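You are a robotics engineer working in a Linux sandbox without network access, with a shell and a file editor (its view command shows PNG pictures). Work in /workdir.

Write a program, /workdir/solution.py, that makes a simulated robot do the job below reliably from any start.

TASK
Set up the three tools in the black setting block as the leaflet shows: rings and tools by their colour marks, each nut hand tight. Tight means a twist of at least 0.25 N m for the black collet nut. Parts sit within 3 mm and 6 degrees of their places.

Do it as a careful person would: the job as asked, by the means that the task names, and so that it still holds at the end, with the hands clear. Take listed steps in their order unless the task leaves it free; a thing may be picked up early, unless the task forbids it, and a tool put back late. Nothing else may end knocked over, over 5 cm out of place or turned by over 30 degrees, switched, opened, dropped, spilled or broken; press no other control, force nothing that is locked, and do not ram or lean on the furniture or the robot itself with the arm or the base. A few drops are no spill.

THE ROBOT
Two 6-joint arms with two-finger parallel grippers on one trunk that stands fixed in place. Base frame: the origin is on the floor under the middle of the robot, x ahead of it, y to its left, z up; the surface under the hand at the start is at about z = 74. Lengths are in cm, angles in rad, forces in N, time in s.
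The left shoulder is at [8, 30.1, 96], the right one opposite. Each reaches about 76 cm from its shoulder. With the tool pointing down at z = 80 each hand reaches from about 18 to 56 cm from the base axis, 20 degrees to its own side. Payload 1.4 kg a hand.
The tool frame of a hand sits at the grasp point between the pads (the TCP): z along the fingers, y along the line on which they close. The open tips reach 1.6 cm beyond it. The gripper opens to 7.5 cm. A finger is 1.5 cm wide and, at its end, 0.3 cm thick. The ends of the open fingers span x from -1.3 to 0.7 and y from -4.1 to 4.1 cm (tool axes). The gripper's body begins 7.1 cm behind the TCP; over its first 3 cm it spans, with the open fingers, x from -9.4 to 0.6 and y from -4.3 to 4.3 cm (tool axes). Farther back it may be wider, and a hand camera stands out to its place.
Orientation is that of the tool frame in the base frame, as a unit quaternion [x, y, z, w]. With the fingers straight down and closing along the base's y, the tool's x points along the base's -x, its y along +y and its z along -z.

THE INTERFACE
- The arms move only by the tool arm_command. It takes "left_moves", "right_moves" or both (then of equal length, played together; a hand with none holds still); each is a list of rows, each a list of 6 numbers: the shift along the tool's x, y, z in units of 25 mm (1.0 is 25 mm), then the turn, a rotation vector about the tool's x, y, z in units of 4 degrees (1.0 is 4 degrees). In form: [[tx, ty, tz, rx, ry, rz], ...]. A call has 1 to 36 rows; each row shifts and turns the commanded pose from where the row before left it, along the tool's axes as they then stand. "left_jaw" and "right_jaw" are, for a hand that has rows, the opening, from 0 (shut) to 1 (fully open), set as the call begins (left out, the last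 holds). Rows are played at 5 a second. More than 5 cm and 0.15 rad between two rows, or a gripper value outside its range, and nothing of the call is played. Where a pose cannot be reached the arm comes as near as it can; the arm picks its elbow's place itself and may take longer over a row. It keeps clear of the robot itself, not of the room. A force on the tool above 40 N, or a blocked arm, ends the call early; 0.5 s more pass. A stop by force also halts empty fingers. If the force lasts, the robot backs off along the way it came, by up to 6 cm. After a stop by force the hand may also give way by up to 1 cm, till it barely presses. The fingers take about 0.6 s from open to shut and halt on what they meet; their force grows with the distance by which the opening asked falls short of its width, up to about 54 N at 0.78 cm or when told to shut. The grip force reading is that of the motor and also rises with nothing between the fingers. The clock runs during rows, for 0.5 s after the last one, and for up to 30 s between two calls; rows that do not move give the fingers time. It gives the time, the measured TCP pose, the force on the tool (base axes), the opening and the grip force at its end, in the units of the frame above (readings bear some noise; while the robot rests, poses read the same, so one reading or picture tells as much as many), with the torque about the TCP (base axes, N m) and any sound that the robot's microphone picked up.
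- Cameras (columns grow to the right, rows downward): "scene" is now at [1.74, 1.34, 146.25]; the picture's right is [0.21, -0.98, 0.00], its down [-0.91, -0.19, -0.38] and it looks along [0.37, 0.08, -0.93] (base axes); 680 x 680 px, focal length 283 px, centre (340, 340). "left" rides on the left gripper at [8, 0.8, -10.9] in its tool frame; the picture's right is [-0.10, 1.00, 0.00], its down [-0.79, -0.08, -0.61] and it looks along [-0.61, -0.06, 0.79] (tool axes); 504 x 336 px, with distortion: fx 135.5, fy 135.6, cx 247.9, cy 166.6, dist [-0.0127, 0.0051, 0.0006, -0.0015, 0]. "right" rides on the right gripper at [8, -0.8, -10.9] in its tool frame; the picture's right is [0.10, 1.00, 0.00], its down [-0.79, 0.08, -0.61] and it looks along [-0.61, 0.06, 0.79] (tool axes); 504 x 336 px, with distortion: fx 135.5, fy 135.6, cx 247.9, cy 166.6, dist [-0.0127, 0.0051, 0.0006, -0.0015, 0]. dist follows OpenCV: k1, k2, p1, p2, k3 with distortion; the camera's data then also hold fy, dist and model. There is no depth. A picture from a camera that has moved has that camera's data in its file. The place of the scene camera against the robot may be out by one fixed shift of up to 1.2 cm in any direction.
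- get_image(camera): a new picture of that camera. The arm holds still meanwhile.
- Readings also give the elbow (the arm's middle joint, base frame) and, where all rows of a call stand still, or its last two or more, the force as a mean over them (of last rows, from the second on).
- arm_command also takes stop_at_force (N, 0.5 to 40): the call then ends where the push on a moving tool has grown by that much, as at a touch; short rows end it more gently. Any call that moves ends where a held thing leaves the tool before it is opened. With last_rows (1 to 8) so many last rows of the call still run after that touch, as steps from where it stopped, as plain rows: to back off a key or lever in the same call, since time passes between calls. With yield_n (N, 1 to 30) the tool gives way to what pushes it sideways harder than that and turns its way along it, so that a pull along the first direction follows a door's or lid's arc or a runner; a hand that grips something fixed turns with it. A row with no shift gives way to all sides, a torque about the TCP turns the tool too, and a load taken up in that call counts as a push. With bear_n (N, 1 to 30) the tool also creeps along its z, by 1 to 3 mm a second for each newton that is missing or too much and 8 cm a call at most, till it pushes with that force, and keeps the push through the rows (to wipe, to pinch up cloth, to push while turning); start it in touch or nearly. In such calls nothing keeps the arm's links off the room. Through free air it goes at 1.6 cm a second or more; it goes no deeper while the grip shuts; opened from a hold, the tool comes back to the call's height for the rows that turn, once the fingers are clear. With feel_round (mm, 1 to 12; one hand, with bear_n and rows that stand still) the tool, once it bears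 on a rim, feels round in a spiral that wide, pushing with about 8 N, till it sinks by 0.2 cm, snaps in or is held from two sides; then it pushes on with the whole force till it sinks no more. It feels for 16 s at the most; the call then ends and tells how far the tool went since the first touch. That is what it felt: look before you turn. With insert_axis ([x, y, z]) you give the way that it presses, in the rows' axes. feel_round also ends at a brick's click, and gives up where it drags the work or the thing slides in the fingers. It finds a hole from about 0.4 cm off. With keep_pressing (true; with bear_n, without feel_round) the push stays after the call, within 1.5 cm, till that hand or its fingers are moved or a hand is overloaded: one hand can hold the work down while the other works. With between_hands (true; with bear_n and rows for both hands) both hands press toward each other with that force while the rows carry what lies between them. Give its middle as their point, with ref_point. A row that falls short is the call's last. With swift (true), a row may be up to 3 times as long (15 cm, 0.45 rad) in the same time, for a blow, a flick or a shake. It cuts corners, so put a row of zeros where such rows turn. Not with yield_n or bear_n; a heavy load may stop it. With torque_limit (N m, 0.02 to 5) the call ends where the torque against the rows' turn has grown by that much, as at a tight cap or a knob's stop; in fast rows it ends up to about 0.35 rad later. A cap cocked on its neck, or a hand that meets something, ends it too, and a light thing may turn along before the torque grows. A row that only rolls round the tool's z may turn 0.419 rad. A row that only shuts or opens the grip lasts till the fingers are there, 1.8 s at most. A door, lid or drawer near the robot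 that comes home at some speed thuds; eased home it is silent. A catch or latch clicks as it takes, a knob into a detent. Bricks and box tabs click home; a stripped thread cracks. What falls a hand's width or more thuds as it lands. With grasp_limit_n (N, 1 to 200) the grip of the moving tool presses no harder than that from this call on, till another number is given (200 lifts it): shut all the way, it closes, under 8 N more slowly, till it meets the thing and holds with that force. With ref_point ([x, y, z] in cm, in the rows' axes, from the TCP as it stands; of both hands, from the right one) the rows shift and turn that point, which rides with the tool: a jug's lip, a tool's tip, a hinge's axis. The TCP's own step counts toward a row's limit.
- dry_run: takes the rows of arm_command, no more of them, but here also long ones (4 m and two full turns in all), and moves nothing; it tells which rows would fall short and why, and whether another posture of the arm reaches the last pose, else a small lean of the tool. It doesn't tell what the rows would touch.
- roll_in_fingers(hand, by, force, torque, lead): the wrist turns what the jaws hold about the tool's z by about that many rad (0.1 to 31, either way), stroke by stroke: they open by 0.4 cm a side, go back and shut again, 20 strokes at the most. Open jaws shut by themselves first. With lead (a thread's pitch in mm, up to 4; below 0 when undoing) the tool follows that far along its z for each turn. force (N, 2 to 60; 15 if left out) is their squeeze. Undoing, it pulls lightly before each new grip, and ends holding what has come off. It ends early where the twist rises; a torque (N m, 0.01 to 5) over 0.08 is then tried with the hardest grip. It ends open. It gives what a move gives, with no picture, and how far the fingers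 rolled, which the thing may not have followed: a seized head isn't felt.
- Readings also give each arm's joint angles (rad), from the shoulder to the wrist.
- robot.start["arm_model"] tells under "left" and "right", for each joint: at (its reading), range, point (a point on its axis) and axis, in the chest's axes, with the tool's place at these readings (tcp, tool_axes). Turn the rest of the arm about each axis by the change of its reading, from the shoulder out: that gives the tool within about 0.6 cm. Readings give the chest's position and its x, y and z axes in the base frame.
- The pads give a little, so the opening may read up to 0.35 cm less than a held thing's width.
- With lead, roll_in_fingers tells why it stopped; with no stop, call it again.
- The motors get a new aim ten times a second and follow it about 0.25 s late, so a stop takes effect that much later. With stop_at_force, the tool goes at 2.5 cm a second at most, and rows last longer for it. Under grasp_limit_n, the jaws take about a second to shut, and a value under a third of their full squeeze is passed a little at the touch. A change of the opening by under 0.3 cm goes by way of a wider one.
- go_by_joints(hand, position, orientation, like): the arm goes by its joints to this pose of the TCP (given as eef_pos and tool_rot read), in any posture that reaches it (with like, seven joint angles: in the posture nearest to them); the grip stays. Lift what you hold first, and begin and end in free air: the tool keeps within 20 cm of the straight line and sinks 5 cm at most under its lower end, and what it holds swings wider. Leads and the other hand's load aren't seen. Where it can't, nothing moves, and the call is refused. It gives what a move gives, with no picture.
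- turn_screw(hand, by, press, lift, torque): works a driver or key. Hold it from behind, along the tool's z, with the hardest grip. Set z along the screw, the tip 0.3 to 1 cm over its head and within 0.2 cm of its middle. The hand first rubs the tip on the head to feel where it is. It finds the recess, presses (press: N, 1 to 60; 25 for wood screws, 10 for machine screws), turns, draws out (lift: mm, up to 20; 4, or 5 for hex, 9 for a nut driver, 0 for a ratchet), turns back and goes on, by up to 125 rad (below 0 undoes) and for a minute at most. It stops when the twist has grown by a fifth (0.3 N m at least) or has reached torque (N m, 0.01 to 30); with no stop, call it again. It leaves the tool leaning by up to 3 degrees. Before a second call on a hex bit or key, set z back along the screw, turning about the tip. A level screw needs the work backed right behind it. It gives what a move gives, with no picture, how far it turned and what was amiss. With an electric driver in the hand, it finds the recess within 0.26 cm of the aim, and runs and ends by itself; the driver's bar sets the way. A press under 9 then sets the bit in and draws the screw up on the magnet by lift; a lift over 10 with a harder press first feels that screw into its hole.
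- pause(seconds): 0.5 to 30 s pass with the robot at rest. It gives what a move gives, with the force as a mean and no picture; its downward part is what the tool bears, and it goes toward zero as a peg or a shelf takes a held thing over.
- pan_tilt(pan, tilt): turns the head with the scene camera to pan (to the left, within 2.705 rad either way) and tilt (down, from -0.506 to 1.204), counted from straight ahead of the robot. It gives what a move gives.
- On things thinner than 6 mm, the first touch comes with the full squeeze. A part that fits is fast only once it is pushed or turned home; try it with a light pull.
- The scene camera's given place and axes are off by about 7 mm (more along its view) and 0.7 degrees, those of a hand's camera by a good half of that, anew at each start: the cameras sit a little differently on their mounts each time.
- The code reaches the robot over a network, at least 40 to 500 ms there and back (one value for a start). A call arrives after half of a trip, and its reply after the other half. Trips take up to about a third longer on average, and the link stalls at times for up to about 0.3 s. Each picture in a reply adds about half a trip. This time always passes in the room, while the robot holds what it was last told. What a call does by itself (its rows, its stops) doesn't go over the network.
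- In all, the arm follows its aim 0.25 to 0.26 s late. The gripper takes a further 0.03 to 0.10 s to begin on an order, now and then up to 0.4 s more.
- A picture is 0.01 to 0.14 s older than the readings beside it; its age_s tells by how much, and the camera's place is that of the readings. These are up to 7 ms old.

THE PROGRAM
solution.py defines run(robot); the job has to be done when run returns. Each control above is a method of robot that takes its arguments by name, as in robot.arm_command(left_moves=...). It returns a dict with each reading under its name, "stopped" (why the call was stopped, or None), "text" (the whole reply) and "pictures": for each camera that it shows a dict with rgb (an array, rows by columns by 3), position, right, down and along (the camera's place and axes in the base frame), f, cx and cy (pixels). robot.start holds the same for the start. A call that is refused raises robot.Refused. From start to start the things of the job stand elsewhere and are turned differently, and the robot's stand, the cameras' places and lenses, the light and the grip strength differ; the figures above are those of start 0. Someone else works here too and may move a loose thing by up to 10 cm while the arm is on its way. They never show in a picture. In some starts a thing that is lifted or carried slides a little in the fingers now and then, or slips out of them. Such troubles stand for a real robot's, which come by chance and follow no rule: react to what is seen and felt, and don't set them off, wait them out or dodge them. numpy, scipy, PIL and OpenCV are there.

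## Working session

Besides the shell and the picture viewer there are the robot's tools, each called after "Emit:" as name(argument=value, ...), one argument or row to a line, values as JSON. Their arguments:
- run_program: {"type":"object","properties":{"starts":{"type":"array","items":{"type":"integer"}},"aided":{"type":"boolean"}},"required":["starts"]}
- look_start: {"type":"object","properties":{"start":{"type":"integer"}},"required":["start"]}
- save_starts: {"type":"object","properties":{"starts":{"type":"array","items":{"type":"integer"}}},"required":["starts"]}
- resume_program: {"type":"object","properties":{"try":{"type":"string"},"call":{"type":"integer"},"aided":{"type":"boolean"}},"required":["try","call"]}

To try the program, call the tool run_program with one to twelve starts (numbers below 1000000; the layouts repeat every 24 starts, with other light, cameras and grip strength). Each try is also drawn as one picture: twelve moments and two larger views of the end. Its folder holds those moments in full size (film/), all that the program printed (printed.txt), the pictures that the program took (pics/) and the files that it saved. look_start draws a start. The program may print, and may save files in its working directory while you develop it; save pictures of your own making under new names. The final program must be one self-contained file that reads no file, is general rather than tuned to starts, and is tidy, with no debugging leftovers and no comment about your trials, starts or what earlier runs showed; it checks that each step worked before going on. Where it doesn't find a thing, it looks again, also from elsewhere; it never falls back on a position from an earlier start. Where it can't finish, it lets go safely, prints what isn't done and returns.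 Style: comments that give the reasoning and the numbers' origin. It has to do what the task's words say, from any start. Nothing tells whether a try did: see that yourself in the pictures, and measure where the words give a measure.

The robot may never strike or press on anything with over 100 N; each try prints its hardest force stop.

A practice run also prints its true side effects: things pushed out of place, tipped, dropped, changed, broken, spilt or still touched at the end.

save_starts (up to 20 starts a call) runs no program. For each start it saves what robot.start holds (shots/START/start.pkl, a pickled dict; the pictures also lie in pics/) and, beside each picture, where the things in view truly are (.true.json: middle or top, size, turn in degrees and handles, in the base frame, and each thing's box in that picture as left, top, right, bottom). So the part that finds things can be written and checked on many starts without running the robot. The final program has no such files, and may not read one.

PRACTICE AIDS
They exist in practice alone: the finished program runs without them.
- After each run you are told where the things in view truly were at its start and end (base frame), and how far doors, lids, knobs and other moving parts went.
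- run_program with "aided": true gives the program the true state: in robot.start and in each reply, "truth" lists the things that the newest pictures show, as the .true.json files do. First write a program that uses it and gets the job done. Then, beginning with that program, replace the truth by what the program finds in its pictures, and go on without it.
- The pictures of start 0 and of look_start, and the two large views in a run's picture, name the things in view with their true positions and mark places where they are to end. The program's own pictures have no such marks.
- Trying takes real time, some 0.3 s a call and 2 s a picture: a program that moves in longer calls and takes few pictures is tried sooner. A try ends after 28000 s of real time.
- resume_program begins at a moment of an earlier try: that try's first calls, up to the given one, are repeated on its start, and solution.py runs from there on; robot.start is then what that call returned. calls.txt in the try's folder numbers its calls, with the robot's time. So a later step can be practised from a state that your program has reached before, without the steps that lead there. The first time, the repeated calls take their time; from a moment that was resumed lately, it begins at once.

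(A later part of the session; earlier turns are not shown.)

View /workdir/tmp/a0.png

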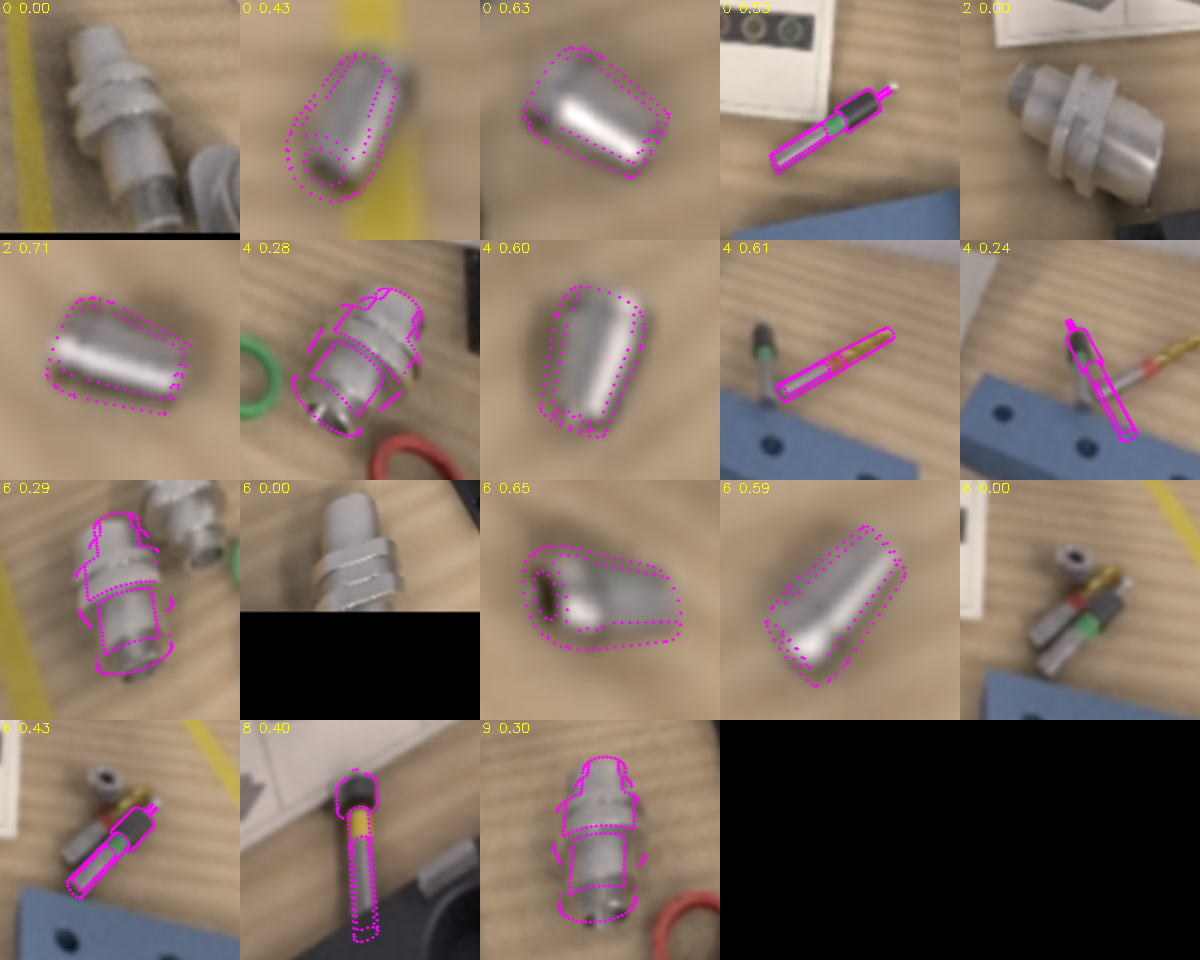

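```bash
cd /workdir && ls && wc -l src/*.py && cat mk.sh && cat src/a_kin.py src/b_see.py
```

```text
ba.py
brief.sh
crop.py
fing.py
kin.py
lib.py
mk.sh
mock.py
mont.py
old
pics
runs
seg.sh
shots
solution.py
src
start0
t.py
t10.py
t11.py
t12.py
t13.py
t14.py
t15.py
t16.py
t17.py
t18.py
t19.py
t2.py
t20.py
t21.py
t22.py
t23.py
t24.py
t25.py
t26.py
t27.py
t28.py
t29.py
t3.py
t30.py
t31.py
t32.py
t33.py
t34.py
t35.py
t36.py
t37.py
t38.py
t39.py
t4.py
t40.py
t41.py
t42.py
t43.py
t44.py
t5.py
t6.py
t7.py
t8.py
t9.py
tmp
util.py
   135 src/a_kin.py
   246 src/b_see.py
   202 src/c_arm.py
   264 src/d_parts.py
    19 src/dev_log.py
    84 src/dev_x.py
   200 src/e_bench.py
    30 src/exp1.py
    47 src/exp10.py
    12 src/exp11.py
    23 src/exp12.py
    21 src/exp2.py
    25 src/exp3.py
    24 src/exp4.py
    20 src/exp5.py
    31 src/exp6.py
    20 src/exp7.py
    28 src/exp8.py
    21 src/exp9.py
   196 src/f_plan.py
   164 src/g_rig.py
   255 src/h_job.py
  2067 total
#!/bin/bash
cd /workdir; cat src/[a-h]_*.py src/dev_log.py src/dev_x.py "$@" > solution.py; python3 -c "import ast;ast.parse(open('solution.py').read())"
"""Set up three tools in the setting block as the leaflet shows: chucks, rings, collets, nuts, tools.

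The arms read a few degrees off, so the block itself serves as the measure: each picture is fitted to its
edges, and the arms' errors are worked out from those fits. All poses are 4 x 4 matrices in that
corrected frame (cm, rad); most functions also take stacks of them.
"""
import cv2
import numpy as np
from scipy.optimize import linear_sum_assignment
from scipy.spatial.transform import Rotation

HANDS = ("left", "right")
SIDE = {"left": 1.0, "right": -1.0}
EX, EY, EZ = np.eye(3)
TABLE = 74.0


class Trouble(Exception):
    """A step could not be done as planned."""


# ---------------------------------------------------------------------------------------------
# Poses and kinematics

def unit(v):
    return v / np.maximum(np.linalg.norm(v, axis=-1, keepdims=True), 1e-9)


def rot(v):
    return cv2.Rodrigues(np.asarray(v, float))[0]


def rotvec(R):
    return Rotation.from_matrix(R).as_rotvec()


def about(axis, angle):
    """The turn about the x, y or z axis (0, 1, 2)."""
    R, i, j = np.zeros(np.shape(angle) + (3, 3)), (axis + 1) % 3, (axis + 2) % 3
    c, s = np.cos(angle), np.sin(angle)
    R[..., axis, axis], R[..., i, i], R[..., j, j], R[..., j, i], R[..., i, j] = 1, c, c, s, -s
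    return R


def pose(R=np.eye(3), p=np.zeros(3)):
    T = np.zeros(np.broadcast_shapes(np.shape(R)[:-2], np.shape(p)[:-1]) + (4, 4))
    T[..., :3, :3], T[..., :3, 3], T[..., 3, 3] = R, p, 1
    return T


def inv(T):
    return np.linalg.inv(T)


def apply(T, P):
    return np.asarray(P, float) @ T[..., :3, :3].swapaxes(-1, -2) + (T[:3, 3] if T.ndim == 2 else T[..., None, :3, 3])


def shifted(T, by):
    return pose(T[..., :3, :3], T[..., :3, 3] + by)


def raised(T, height):
    return shifted(T, np.multiply.outer(height, EZ))


def spun(T, angle):
    """The pose turned about its own z."""
    return T @ pose(about(2, angle))


def nudged(T, x):
    """The pose turned about its own origin by x[:3] and shifted by x[3:], both in the outer frame."""
    return pose(rot(x[:3]) @ T[..., :3, :3], T[..., :3, 3] + x[3:])


def difference(A, B):
    """The nudge that takes pose B to pose A."""
    return np.r_[rotvec(A[:3, :3] @ B[:3, :3].T), A[:3, 3] - B[:3, 3]]


def attitude(heading, lean):
    """Tool axes with the closing line level and the fingers leaning out toward the heading."""
    return about(2, heading) @ about(1, np.pi - lean)


# The arm's links and joint ranges, from robot.start["arm_model"]. The TCP lies CRANK off the roll axis.
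UPPER, FORE, FORE_RISE = 26.4, np.hypot(24.5, 6.0), np.arctan2(6.0, 24.5)
WRIST, HAND, CRANK = 7.4, 16.63, 4.4
SHOULDER = {hand: np.array([6.0, 30.0 * SIDE[hand], 96.0]) for hand in HANDS}
Q_LOW = np.array([-2.583, -1.536, 0.035, -1.536, 0.035, -2.059])
Q_HIGH = np.array([3.019, 2.059, 3.054, 1.536, 3.107, 2.059])


def chain(hand, q):
    """Points and axes of the six joints, and the tool's pose."""
    s, q = SIDE[hand], np.moveaxis(q, -1, 0)
    R1 = about(2, -s * q[0])
    p2 = SHOULDER[hand] + 2.0 * R1[..., 0]
    p3 = p2 + UPPER * (R1 @ about(1, q[1]))[..., 2]
    p4 = p3 + FORE * (R1 @ about(1, q[1] + q[2] - np.pi / 2 - FORE_RISE))[..., 0]
    R4 = R1 @ about(1, q[1] + q[2] + q[3] - np.pi / 2)
    p5 = p4 + WRIST * R4[..., 0]
    R5 = R4 @ about(2, s * (q[4] - np.pi / 2))
    R = R5 @ about(0, -s * q[5]) @ about(1, np.pi / 2)
    points = np.array([p2 - 2.0 * R1[..., 0], p2, p3, p4, p5, p5])
    axes = np.array([-s * R1[..., 2], R1[..., 1], R1[..., 1], R1[..., 1], s * R4[..., 2], -s * R5[..., 0]])
    return points, axes, pose(R, p5 + HAND * R[..., 2] + CRANK * R[..., 0])


def forward(hand, q):
    return chain(hand, q)[2]


def inverse(hand, T):
    """Joint angles for a tool pose, with the elbow up; NaN beyond the arm's length."""
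    s, R = SIDE[hand], T[..., :3, :3]
    x, y, z = np.moveaxis(T[..., :3, 3] - HAND * R[..., 2] - CRANK * R[..., 0] - SHOULDER[hand], -1, 0)
    heading = np.arctan2(y, x)
    L = about(2, -heading) @ R
    swing, pitch = np.arcsin(np.clip(L[..., 1, 2], -1, 1)), np.arctan2(-L[..., 2, 2], L[..., 0, 2])
    r, h = np.hypot(x, y) - 2.0 - WRIST * np.cos(pitch), z + WRIST * np.sin(pitch)
    c = (r * r + h * h - UPPER ** 2 - FORE ** 2) / (2 * UPPER * FORE)
    bend = np.arccos(np.where(np.abs(c) <= 1, c, np.nan))
    lift, elbow = np.arctan2(r, h) - np.arctan2(FORE * np.sin(bend), UPPER + FORE * c), bend + FORE_RISE
    X = about(2, -swing) @ about(1, -pitch) @ L
    return np.stack([-s * heading, lift, elbow, pitch + np.pi / 2 - lift - elbow,
                     np.pi / 2 + s * swing, -s * np.arctan2(X[..., 2, 1], X[..., 1, 1])], axis=-1)


def leeway(q):
    """How far a posture is from the nearest joint's end or a straight elbow (rad); negative where out of reach."""
    low = np.maximum(Q_LOW, (-9, -9, FORE_RISE + 0.15, -9, 0.25, -9))   # the wrist, too, whips round near its ends
    high = np.minimum(Q_HIGH, (9, 9, 2.65, 9, np.pi - 0.25, 9))         # folded further, the arm meets its shoulder
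    return np.nan_to_num(np.minimum(q - low, high - q).min(axis=-1), nan=-1.0)


# ---------------------------------------------------------------------------------------------
# Pictures, and fitting outlines to their edges

WOOD = np.array([1.24, 1.0, 0.74], np.float32)   # every picture is balanced to give the bench this colour
DARK, BRIGHT = (-1, -1, -1), (1, 1, 1)


def sample(image, uv):
    """The image's channels at these pixels."""
    flat = np.clip(uv, -9.0, 999.0).astype(np.float32).reshape(-1, 2)
    n, width = len(flat), 1000                                          # remap takes maps of limited size only
    grid = np.concatenate([flat, np.zeros((width - n % width, 2), np.float32)]).reshape(-1, width, 2)
    out = cv2.remap(image, grid, None, cv2.INTER_LINEAR, borderMode=cv2.BORDER_REPLICATE)
    return out.reshape(-1, image.shape[2])[:n].reshape(uv.shape[:-1] + image.shape[2:])


class Shot:
    """One picture with its camera. `C` is the camera's pose (axes: right, down, along)."""

    def __init__(self, picture):
        self.C = pose(np.array([picture[k] for k in ("right", "down", "along")]).T, picture["position"])
        self.focal = np.array([picture["f"], picture.get("fy", picture["f"])])
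        self.centre = np.array([picture["cx"], picture["cy"]]) - 0.5    # pixel middles lie at whole numbers
        self.dist = picture.get("dist")
        self.image = cv2.GaussianBlur(np.asarray(picture["rgb"], np.float32), (0, 0), 0.6)
        self.clear = np.ones(self.image.shape[:2], bool)                # False where the robot hides the room
        self.softened, self.materials = {}, None

    def hide(self, pieces):
        """Mask convex pieces that stand between the camera and the room."""
        mask = np.zeros(self.clear.shape, np.uint8)
        for P in pieces:
            if ((P - self.C[:3, 3]) @ self.C[:3, 2] > 0.3).all():
                cv2.fillConvexPoly(mask, cv2.convexHull(np.clip(self.project(P), -2000, 2000).astype(np.int32)), 1)
        self.clear = self.clear & (cv2.dilate(mask, np.ones((5, 5))) == 0)

    def balance(self):
        """Take out the camera's brightness and colour cast, by the wood that fills most of the bench."""
        x, y = np.meshgrid(np.arange(28.0, 76.0, 1.5), np.arange(-60.0, 60.0, 1.5))
        P = np.c_[x.ravel(), y.ravel(), np.full(x.size, TABLE)]
        rgb = self.sample(self.project(P[self.sees(P)])) if self.sees(P).any() else np.zeros((0, 3))
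        wood = rgb[(rgb[:, 0] > 1.25 * rgb[:, 2]) & (rgb[:, 0] < 2.6 * rgb[:, 2]) & (rgb[:, 1] > 25)]
        level = np.median(wood, axis=0) if len(wood) > 30 else self.image.mean() * WOOD
        self.image *= (WOOD / level).astype(np.float32)

    def project(self, P, C=None):
        C = self.C if C is None else C
        X = (np.asarray(P, float) - C[:3, 3]) @ C[:3, :3]
        z = np.maximum(X[..., 2], 1e-2)
        x, y = X[..., 0] / z, X[..., 1] / z
        if self.dist is not None:
            k1, k2, p1, p2 = self.dist[:4]
            r2 = np.minimum(x * x + y * y, 6.0)
            g = 1 + k1 * r2 + k2 * r2 * r2
            x, y = (x * g + 2 * p1 * x * y + p2 * (r2 + 2 * np.minimum(x * x, 6.0)),
                    y * g + 2 * p2 * x * y + p1 * (r2 + 2 * np.minimum(y * y, 6.0)))
        return np.stack([x, y], axis=-1) * self.focal + self.centre

    def open_at(self, uv, margin=3):
        h, w = self.clear.shape
        u, v = uv[..., 0], uv[..., 1]
        inside = (u > margin) & (u < w - 1 - margin) & (v > margin) & (v < h - 1 - margin)
        return inside & self.clear[np.clip(v, 0, h - 1).astype(int), np.clip(u, 0, w - 1).astype(int)]

    def sees(self, P, C=None):
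        C = self.C if C is None else C
        return self.open_at(self.project(P, C)) & ((P - C[:3, 3]) @ C[:3, 2] > 1.0)

    def sample(self, uv, blur=0):
        if blur and blur not in self.softened:
            self.softened[blur] = cv2.GaussianBlur(self.image, (0, 0), blur)
        return sample(self.softened[blur] if blur else self.image, uv)


class Outline:
    """Points on the edges of a model, each with the edge's direction, the way out of the thing, and
    the colour by which the thing differs from what lies beyond (zero: either way round)."""

    def __init__(self):
        self.P, self.along, self.out, self.step = (np.zeros((0, 3)) for _ in range(4))

    def add(self, P, along, out, step):
        step = np.asarray(step, float)
        step = step / np.maximum(np.linalg.norm(step, axis=-1, keepdims=True), 1e-9)
        for name, value in zip(("P", "along", "out", "step"), (P, along, out, step)):
            setattr(self, name, np.vstack([getattr(self, name), np.broadcast_to(value, np.shape(P))]))

    def line(self, a, b, n, out, step):
        a, b = np.array(a, float), np.array(b, float)
        share = 0.07 + 0.86 * (np.arange(n) + 0.5) / n                  # corners are blurred: keep off them
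        self.add(a + np.outer(share, b - a), (b - a) / np.linalg.norm(b - a), out, step)

    def keep(self, mask):
        self.P, self.along, self.out, self.step = self.P[mask], self.along[mask], self.out[mask], self.step[mask]
        return self

    def placed(self, T):
        other = Outline()
        other.add(apply(T, self.P), self.along @ T[:3, :3].T, self.out @ T[:3, :3].T, self.step)
        return other

    def drawn(self, shot, C=None):
        """Pixel, outward normal and visibility of each point."""
        uv = shot.project(self.P, C)
        t = shot.project(self.P + 0.05 * self.along, C) - uv
        normal = t[:, ::-1] * [-1, 1] / (np.linalg.norm(t, axis=1, keepdims=True) + 1e-9)
        outward = ((shot.project(self.P + 0.05 * self.out, C) - uv) * normal).sum(axis=1)
        return uv, normal * np.where(outward < 0, -1, 1)[:, None], shot.sees(self.P, C)

    def contrast(self, difference):
        """How well colour differences across the edges (points on the first axis) agree with the model."""
        step = self.step.reshape((len(self.P),) + (1,) * (difference.ndim - 2) + (3,))
        return np.where(step.any(axis=-1), (difference * step).sum(axis=-1), np.linalg.norm(difference, axis=-1))

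    def match(self, shot, C, reach):
        """The strongest fitting edge within `reach` px across each point: indices, pixels, normals."""
        uv, normal, ok = self.drawn(shot, C)
        offsets = np.arange(-reach - 1, reach + 1.01, 0.5)
        across = uv[:, None] + offsets[:, None] * normal[:, None]
        side = 0.8 * (normal[:, ::-1] * [-1, 1])[:, None]
        profile = (shot.sample(across - side) + shot.sample(across) + shot.sample(across + side)) / 3
        g, offsets = self.contrast(profile[:, :-2] - profile[:, 2:]), offsets[1:-1]
        best = np.argmax((g * (1 - 0.3 * (offsets / reach) ** 2))[:, 1:-1], axis=1) + 1
        a, b, c = (g[np.arange(len(g)), best + k] for k in (-1, 0, 1))
        shift = offsets[best] + 0.25 * (a - c) / np.minimum(a - 2 * b + c, -1e-6)
        ok &= (b > 0.03) & (b >= a) & (b >= c)                          # 0.03 is about twice the grain
        return np.nonzero(ok)[0], (uv + shift[:, None] * normal)[ok], normal[ok]


def robust_fit(residuals, x, mean, information, scale, sigma=0.7, rounds=3):
    """Gauss-Newton on pixel residuals with Cauchy weights and a Gaussian prior. Neighbouring edge points
    err together, so `sigma` is set well above the 0.25 px by which they scatter."""
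    for _ in range(rounds):
        r = residuals(x)
        J = np.array([(residuals(x + 1e-4 * e) - r) / 1e-4 for e in np.eye(len(x))]).T
        weight = 1 / (1 + (r / scale) ** 2) / sigma ** 2
        H = J.T @ (J * weight[:, None]) + information
        x = x - np.linalg.solve(H, J.T @ (weight * r) + information @ (x - mean))
    return x, np.linalg.inv(H), residuals(x)


def fit_camera(shot, outline, C0, covariance):
    """Fit a camera's pose to an outline, from the belief C0 with that covariance.
    Returns the nudge, its covariance, and the share of the visible points that lie on an edge."""
    information = np.linalg.inv(covariance)
    uv, normal, visible = outline.drawn(shot, C0)
    if visible.sum() < 12:
        return np.zeros(6), covariance, 0.0

    def refine(x, reaches):
        for reach in reaches:
            index, found, n = outline.match(shot, nudged(C0, x), reach)
            x, cov, r = robust_fit(
                lambda v: ((shot.project(outline.P[index], nudged(C0, v)) - found) * n).sum(axis=1),
                x, np.zeros(6), information, reach / 4)
        return x, cov, (np.abs(r) < 0.8).sum() / max(shot.sees(outline.P, nudged(C0, x)).sum(), 12)

    draws = np.random.default_rng(0).standard_normal((1500, 6)) @ np.linalg.cholesky(covariance).T
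    spread = np.mean([np.median(np.abs(shot.project(outline.P[visible], nudged(C0, x)) - uv[visible]))
                      for x in draws[:10]])
    if spread < 1.0:
        return refine(np.zeros(6), (4, 2, 2))
    # Too unsure for a local search: score poses drawn from the belief on a blurred picture first.
    scores = []
    for x in draws:
        p = shot.project(outline.P, nudged(C0, x))
        g = outline.contrast(shot.sample(p - 2.5 * normal, 2.0) - shot.sample(p + 2.5 * normal, 2.0))
        scores.append(np.clip(g, -0.2, 0.2)[shot.open_at(p)].sum())
    starts = [np.zeros(6)] + list(draws[np.argsort(scores)[-5:]])
    return max((refine(x, (7, 4, 3, 2, 2)) for x in starts), key=lambda fit: fit[2])


# The setting block and the bench round it, measured in hand-camera pictures. Origin: on the bench
# under the middle bore. The block is bolted down with its length along y, the red place on the left.
COLOURS = ("red", "yellow", "green")
BORE_Y = {"red": 10.0, "yellow": 0.0, "green": -10.0}
BLOCK_TOP = 4.0
PAINT = {"red": (0.85, 0.35, 0.35), "yellow": (0.75, 0.65, 0.1), "green": (0.3, 0.85, 0.4)}


def ring_of(n):
    angle = np.linspace(0, 2 * np.pi, n, endpoint=False)
    return np.c_[np.cos(angle), np.sin(angle), np.zeros(n)]


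def bench_outline(origin, eye, empty=COLOURS):
    """The fixed edges that a camera at `eye` can see; `empty` names the bores that hold nothing."""
    x, y, z = eye - origin
    o = Outline()
    for colour, m in BORE_Y.items():
        if x < -6.0:
            for s in (1, -1):
                o.line((-4.13, m + 2.57 * s, 1.2), (-4.13, m + 2.57 * s, 3.66), 4, s * EY, PAINT[colour])
            for h, s in ((1.2, -1), (3.66, 1)):
                o.line((-4.13, m - 2.57, h), (-4.13, m + 2.57, h), 7, s * EZ, PAINT[colour])
        if colour in empty:
            u = ring_of(20)
            u = u[np.abs(u[:, 0]) < 0.75]                               # the rest lies behind the lugs
            o.add(2.37 * u + (0, m, BLOCK_TOP), np.cross(EZ, u), u, DARK)
    if x < 3.9:
        for a, b in ((-14, -12), (-7.5, -2.5), (2.5, 7.5), (12, 14)):
            o.line((3.91, a, 4.04), (3.91, b, 4.04), 4, EX + EZ, DARK)
    if x < -4.8:
        o.line((-4.81, -16.4, 0), (-4.81, 16.4, 0), 30, -EX - EZ, DARK)
    for s in (1, -1):
        if y * s > 16.4:
            o.line((-4.8, 16.41 * s, 0), (4.8, 16.41 * s, 0), 8, s * EY, DARK)
        if 14.5 - y * s > 0.9 * (z - BLOCK_TOP):
            o.line((-0.8, 14.48 * s, 4.04), (3.9, 14.48 * s, 4.04), 6, s * EY + EZ, DARK)
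        for tape in (40.89, -40.99):                                    # the yellow tapes, 1.9 cm wide
            o.line((-22, tape + 0.96 * s, 0), (30, tape + 0.96 * s, 0), 24, s * EY, (0.1, 0.25, -1))
    if x > -23.5:
        o.line((-24.54, -70, 0), (-24.54, 70, 0), 50, -EX, (1, 0.5, -0.3))   # the bench's front edge
    return o.placed(pose(p=origin))


def leaflet_outline():
    """The leaflet, from the middle of its lower edge: 42 cm wide, it rises 26.5 cm over a depth of 14.6."""
    o = Outline()
    o.line((0, -21, 0.1), (0, 21, 0.1), 30, -EX - EZ, (0.2, 0.5, 1))
    o.line((14.6, -21, 26.5), (14.6, 21, 26.5), 20, EX + EZ, (1, 1, 0.3))
    for s in (1, -1):
        o.line((0, 21 * s, 0.1), (14.6, 21 * s, 26.5), 24, s * EY, BRIGHT)
    return o


def slide(outline, shots, middle, reach, turns=(0.0,)):
    """Where on the bench an outline fits best, within `reach` (x, y) of a point."""
    shifts = np.mgrid[-reach[0]:reach[0]:0.6, -reach[1]:reach[1]:0.6, 0:1].reshape(3, -1).T
    scores = np.zeros((len(turns), len(shifts)))
    for k, turn in enumerate(turns):
        placed = outline.placed(pose(about(2, turn), middle))
        for shot in shots:
            uv, across = shot.project(placed.P[:, None] + shifts), 2.0 * placed.drawn(shot)[1][:, None]
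            g = placed.contrast(shot.sample(uv - across, 1.5) - shot.sample(uv + across, 1.5))
            scores[k] += (np.clip(g, -0.2, 0.2) * shot.open_at(uv)).sum(axis=0)
    k, best = np.unravel_index(np.argmax(scores), scores.shape)
    return pose(about(2, turns[k]), middle + shifts[best])


def find_block(shot):
    """Where the block's origin lies, by sliding the bench's outline over the scene picture."""
    middle = np.array([55.0, 0.0, TABLE])
    return slide(bench_outline(np.zeros(3), shot.C[:3, 3] - middle), [shot], middle, (20, 40))[:3, 3]
```

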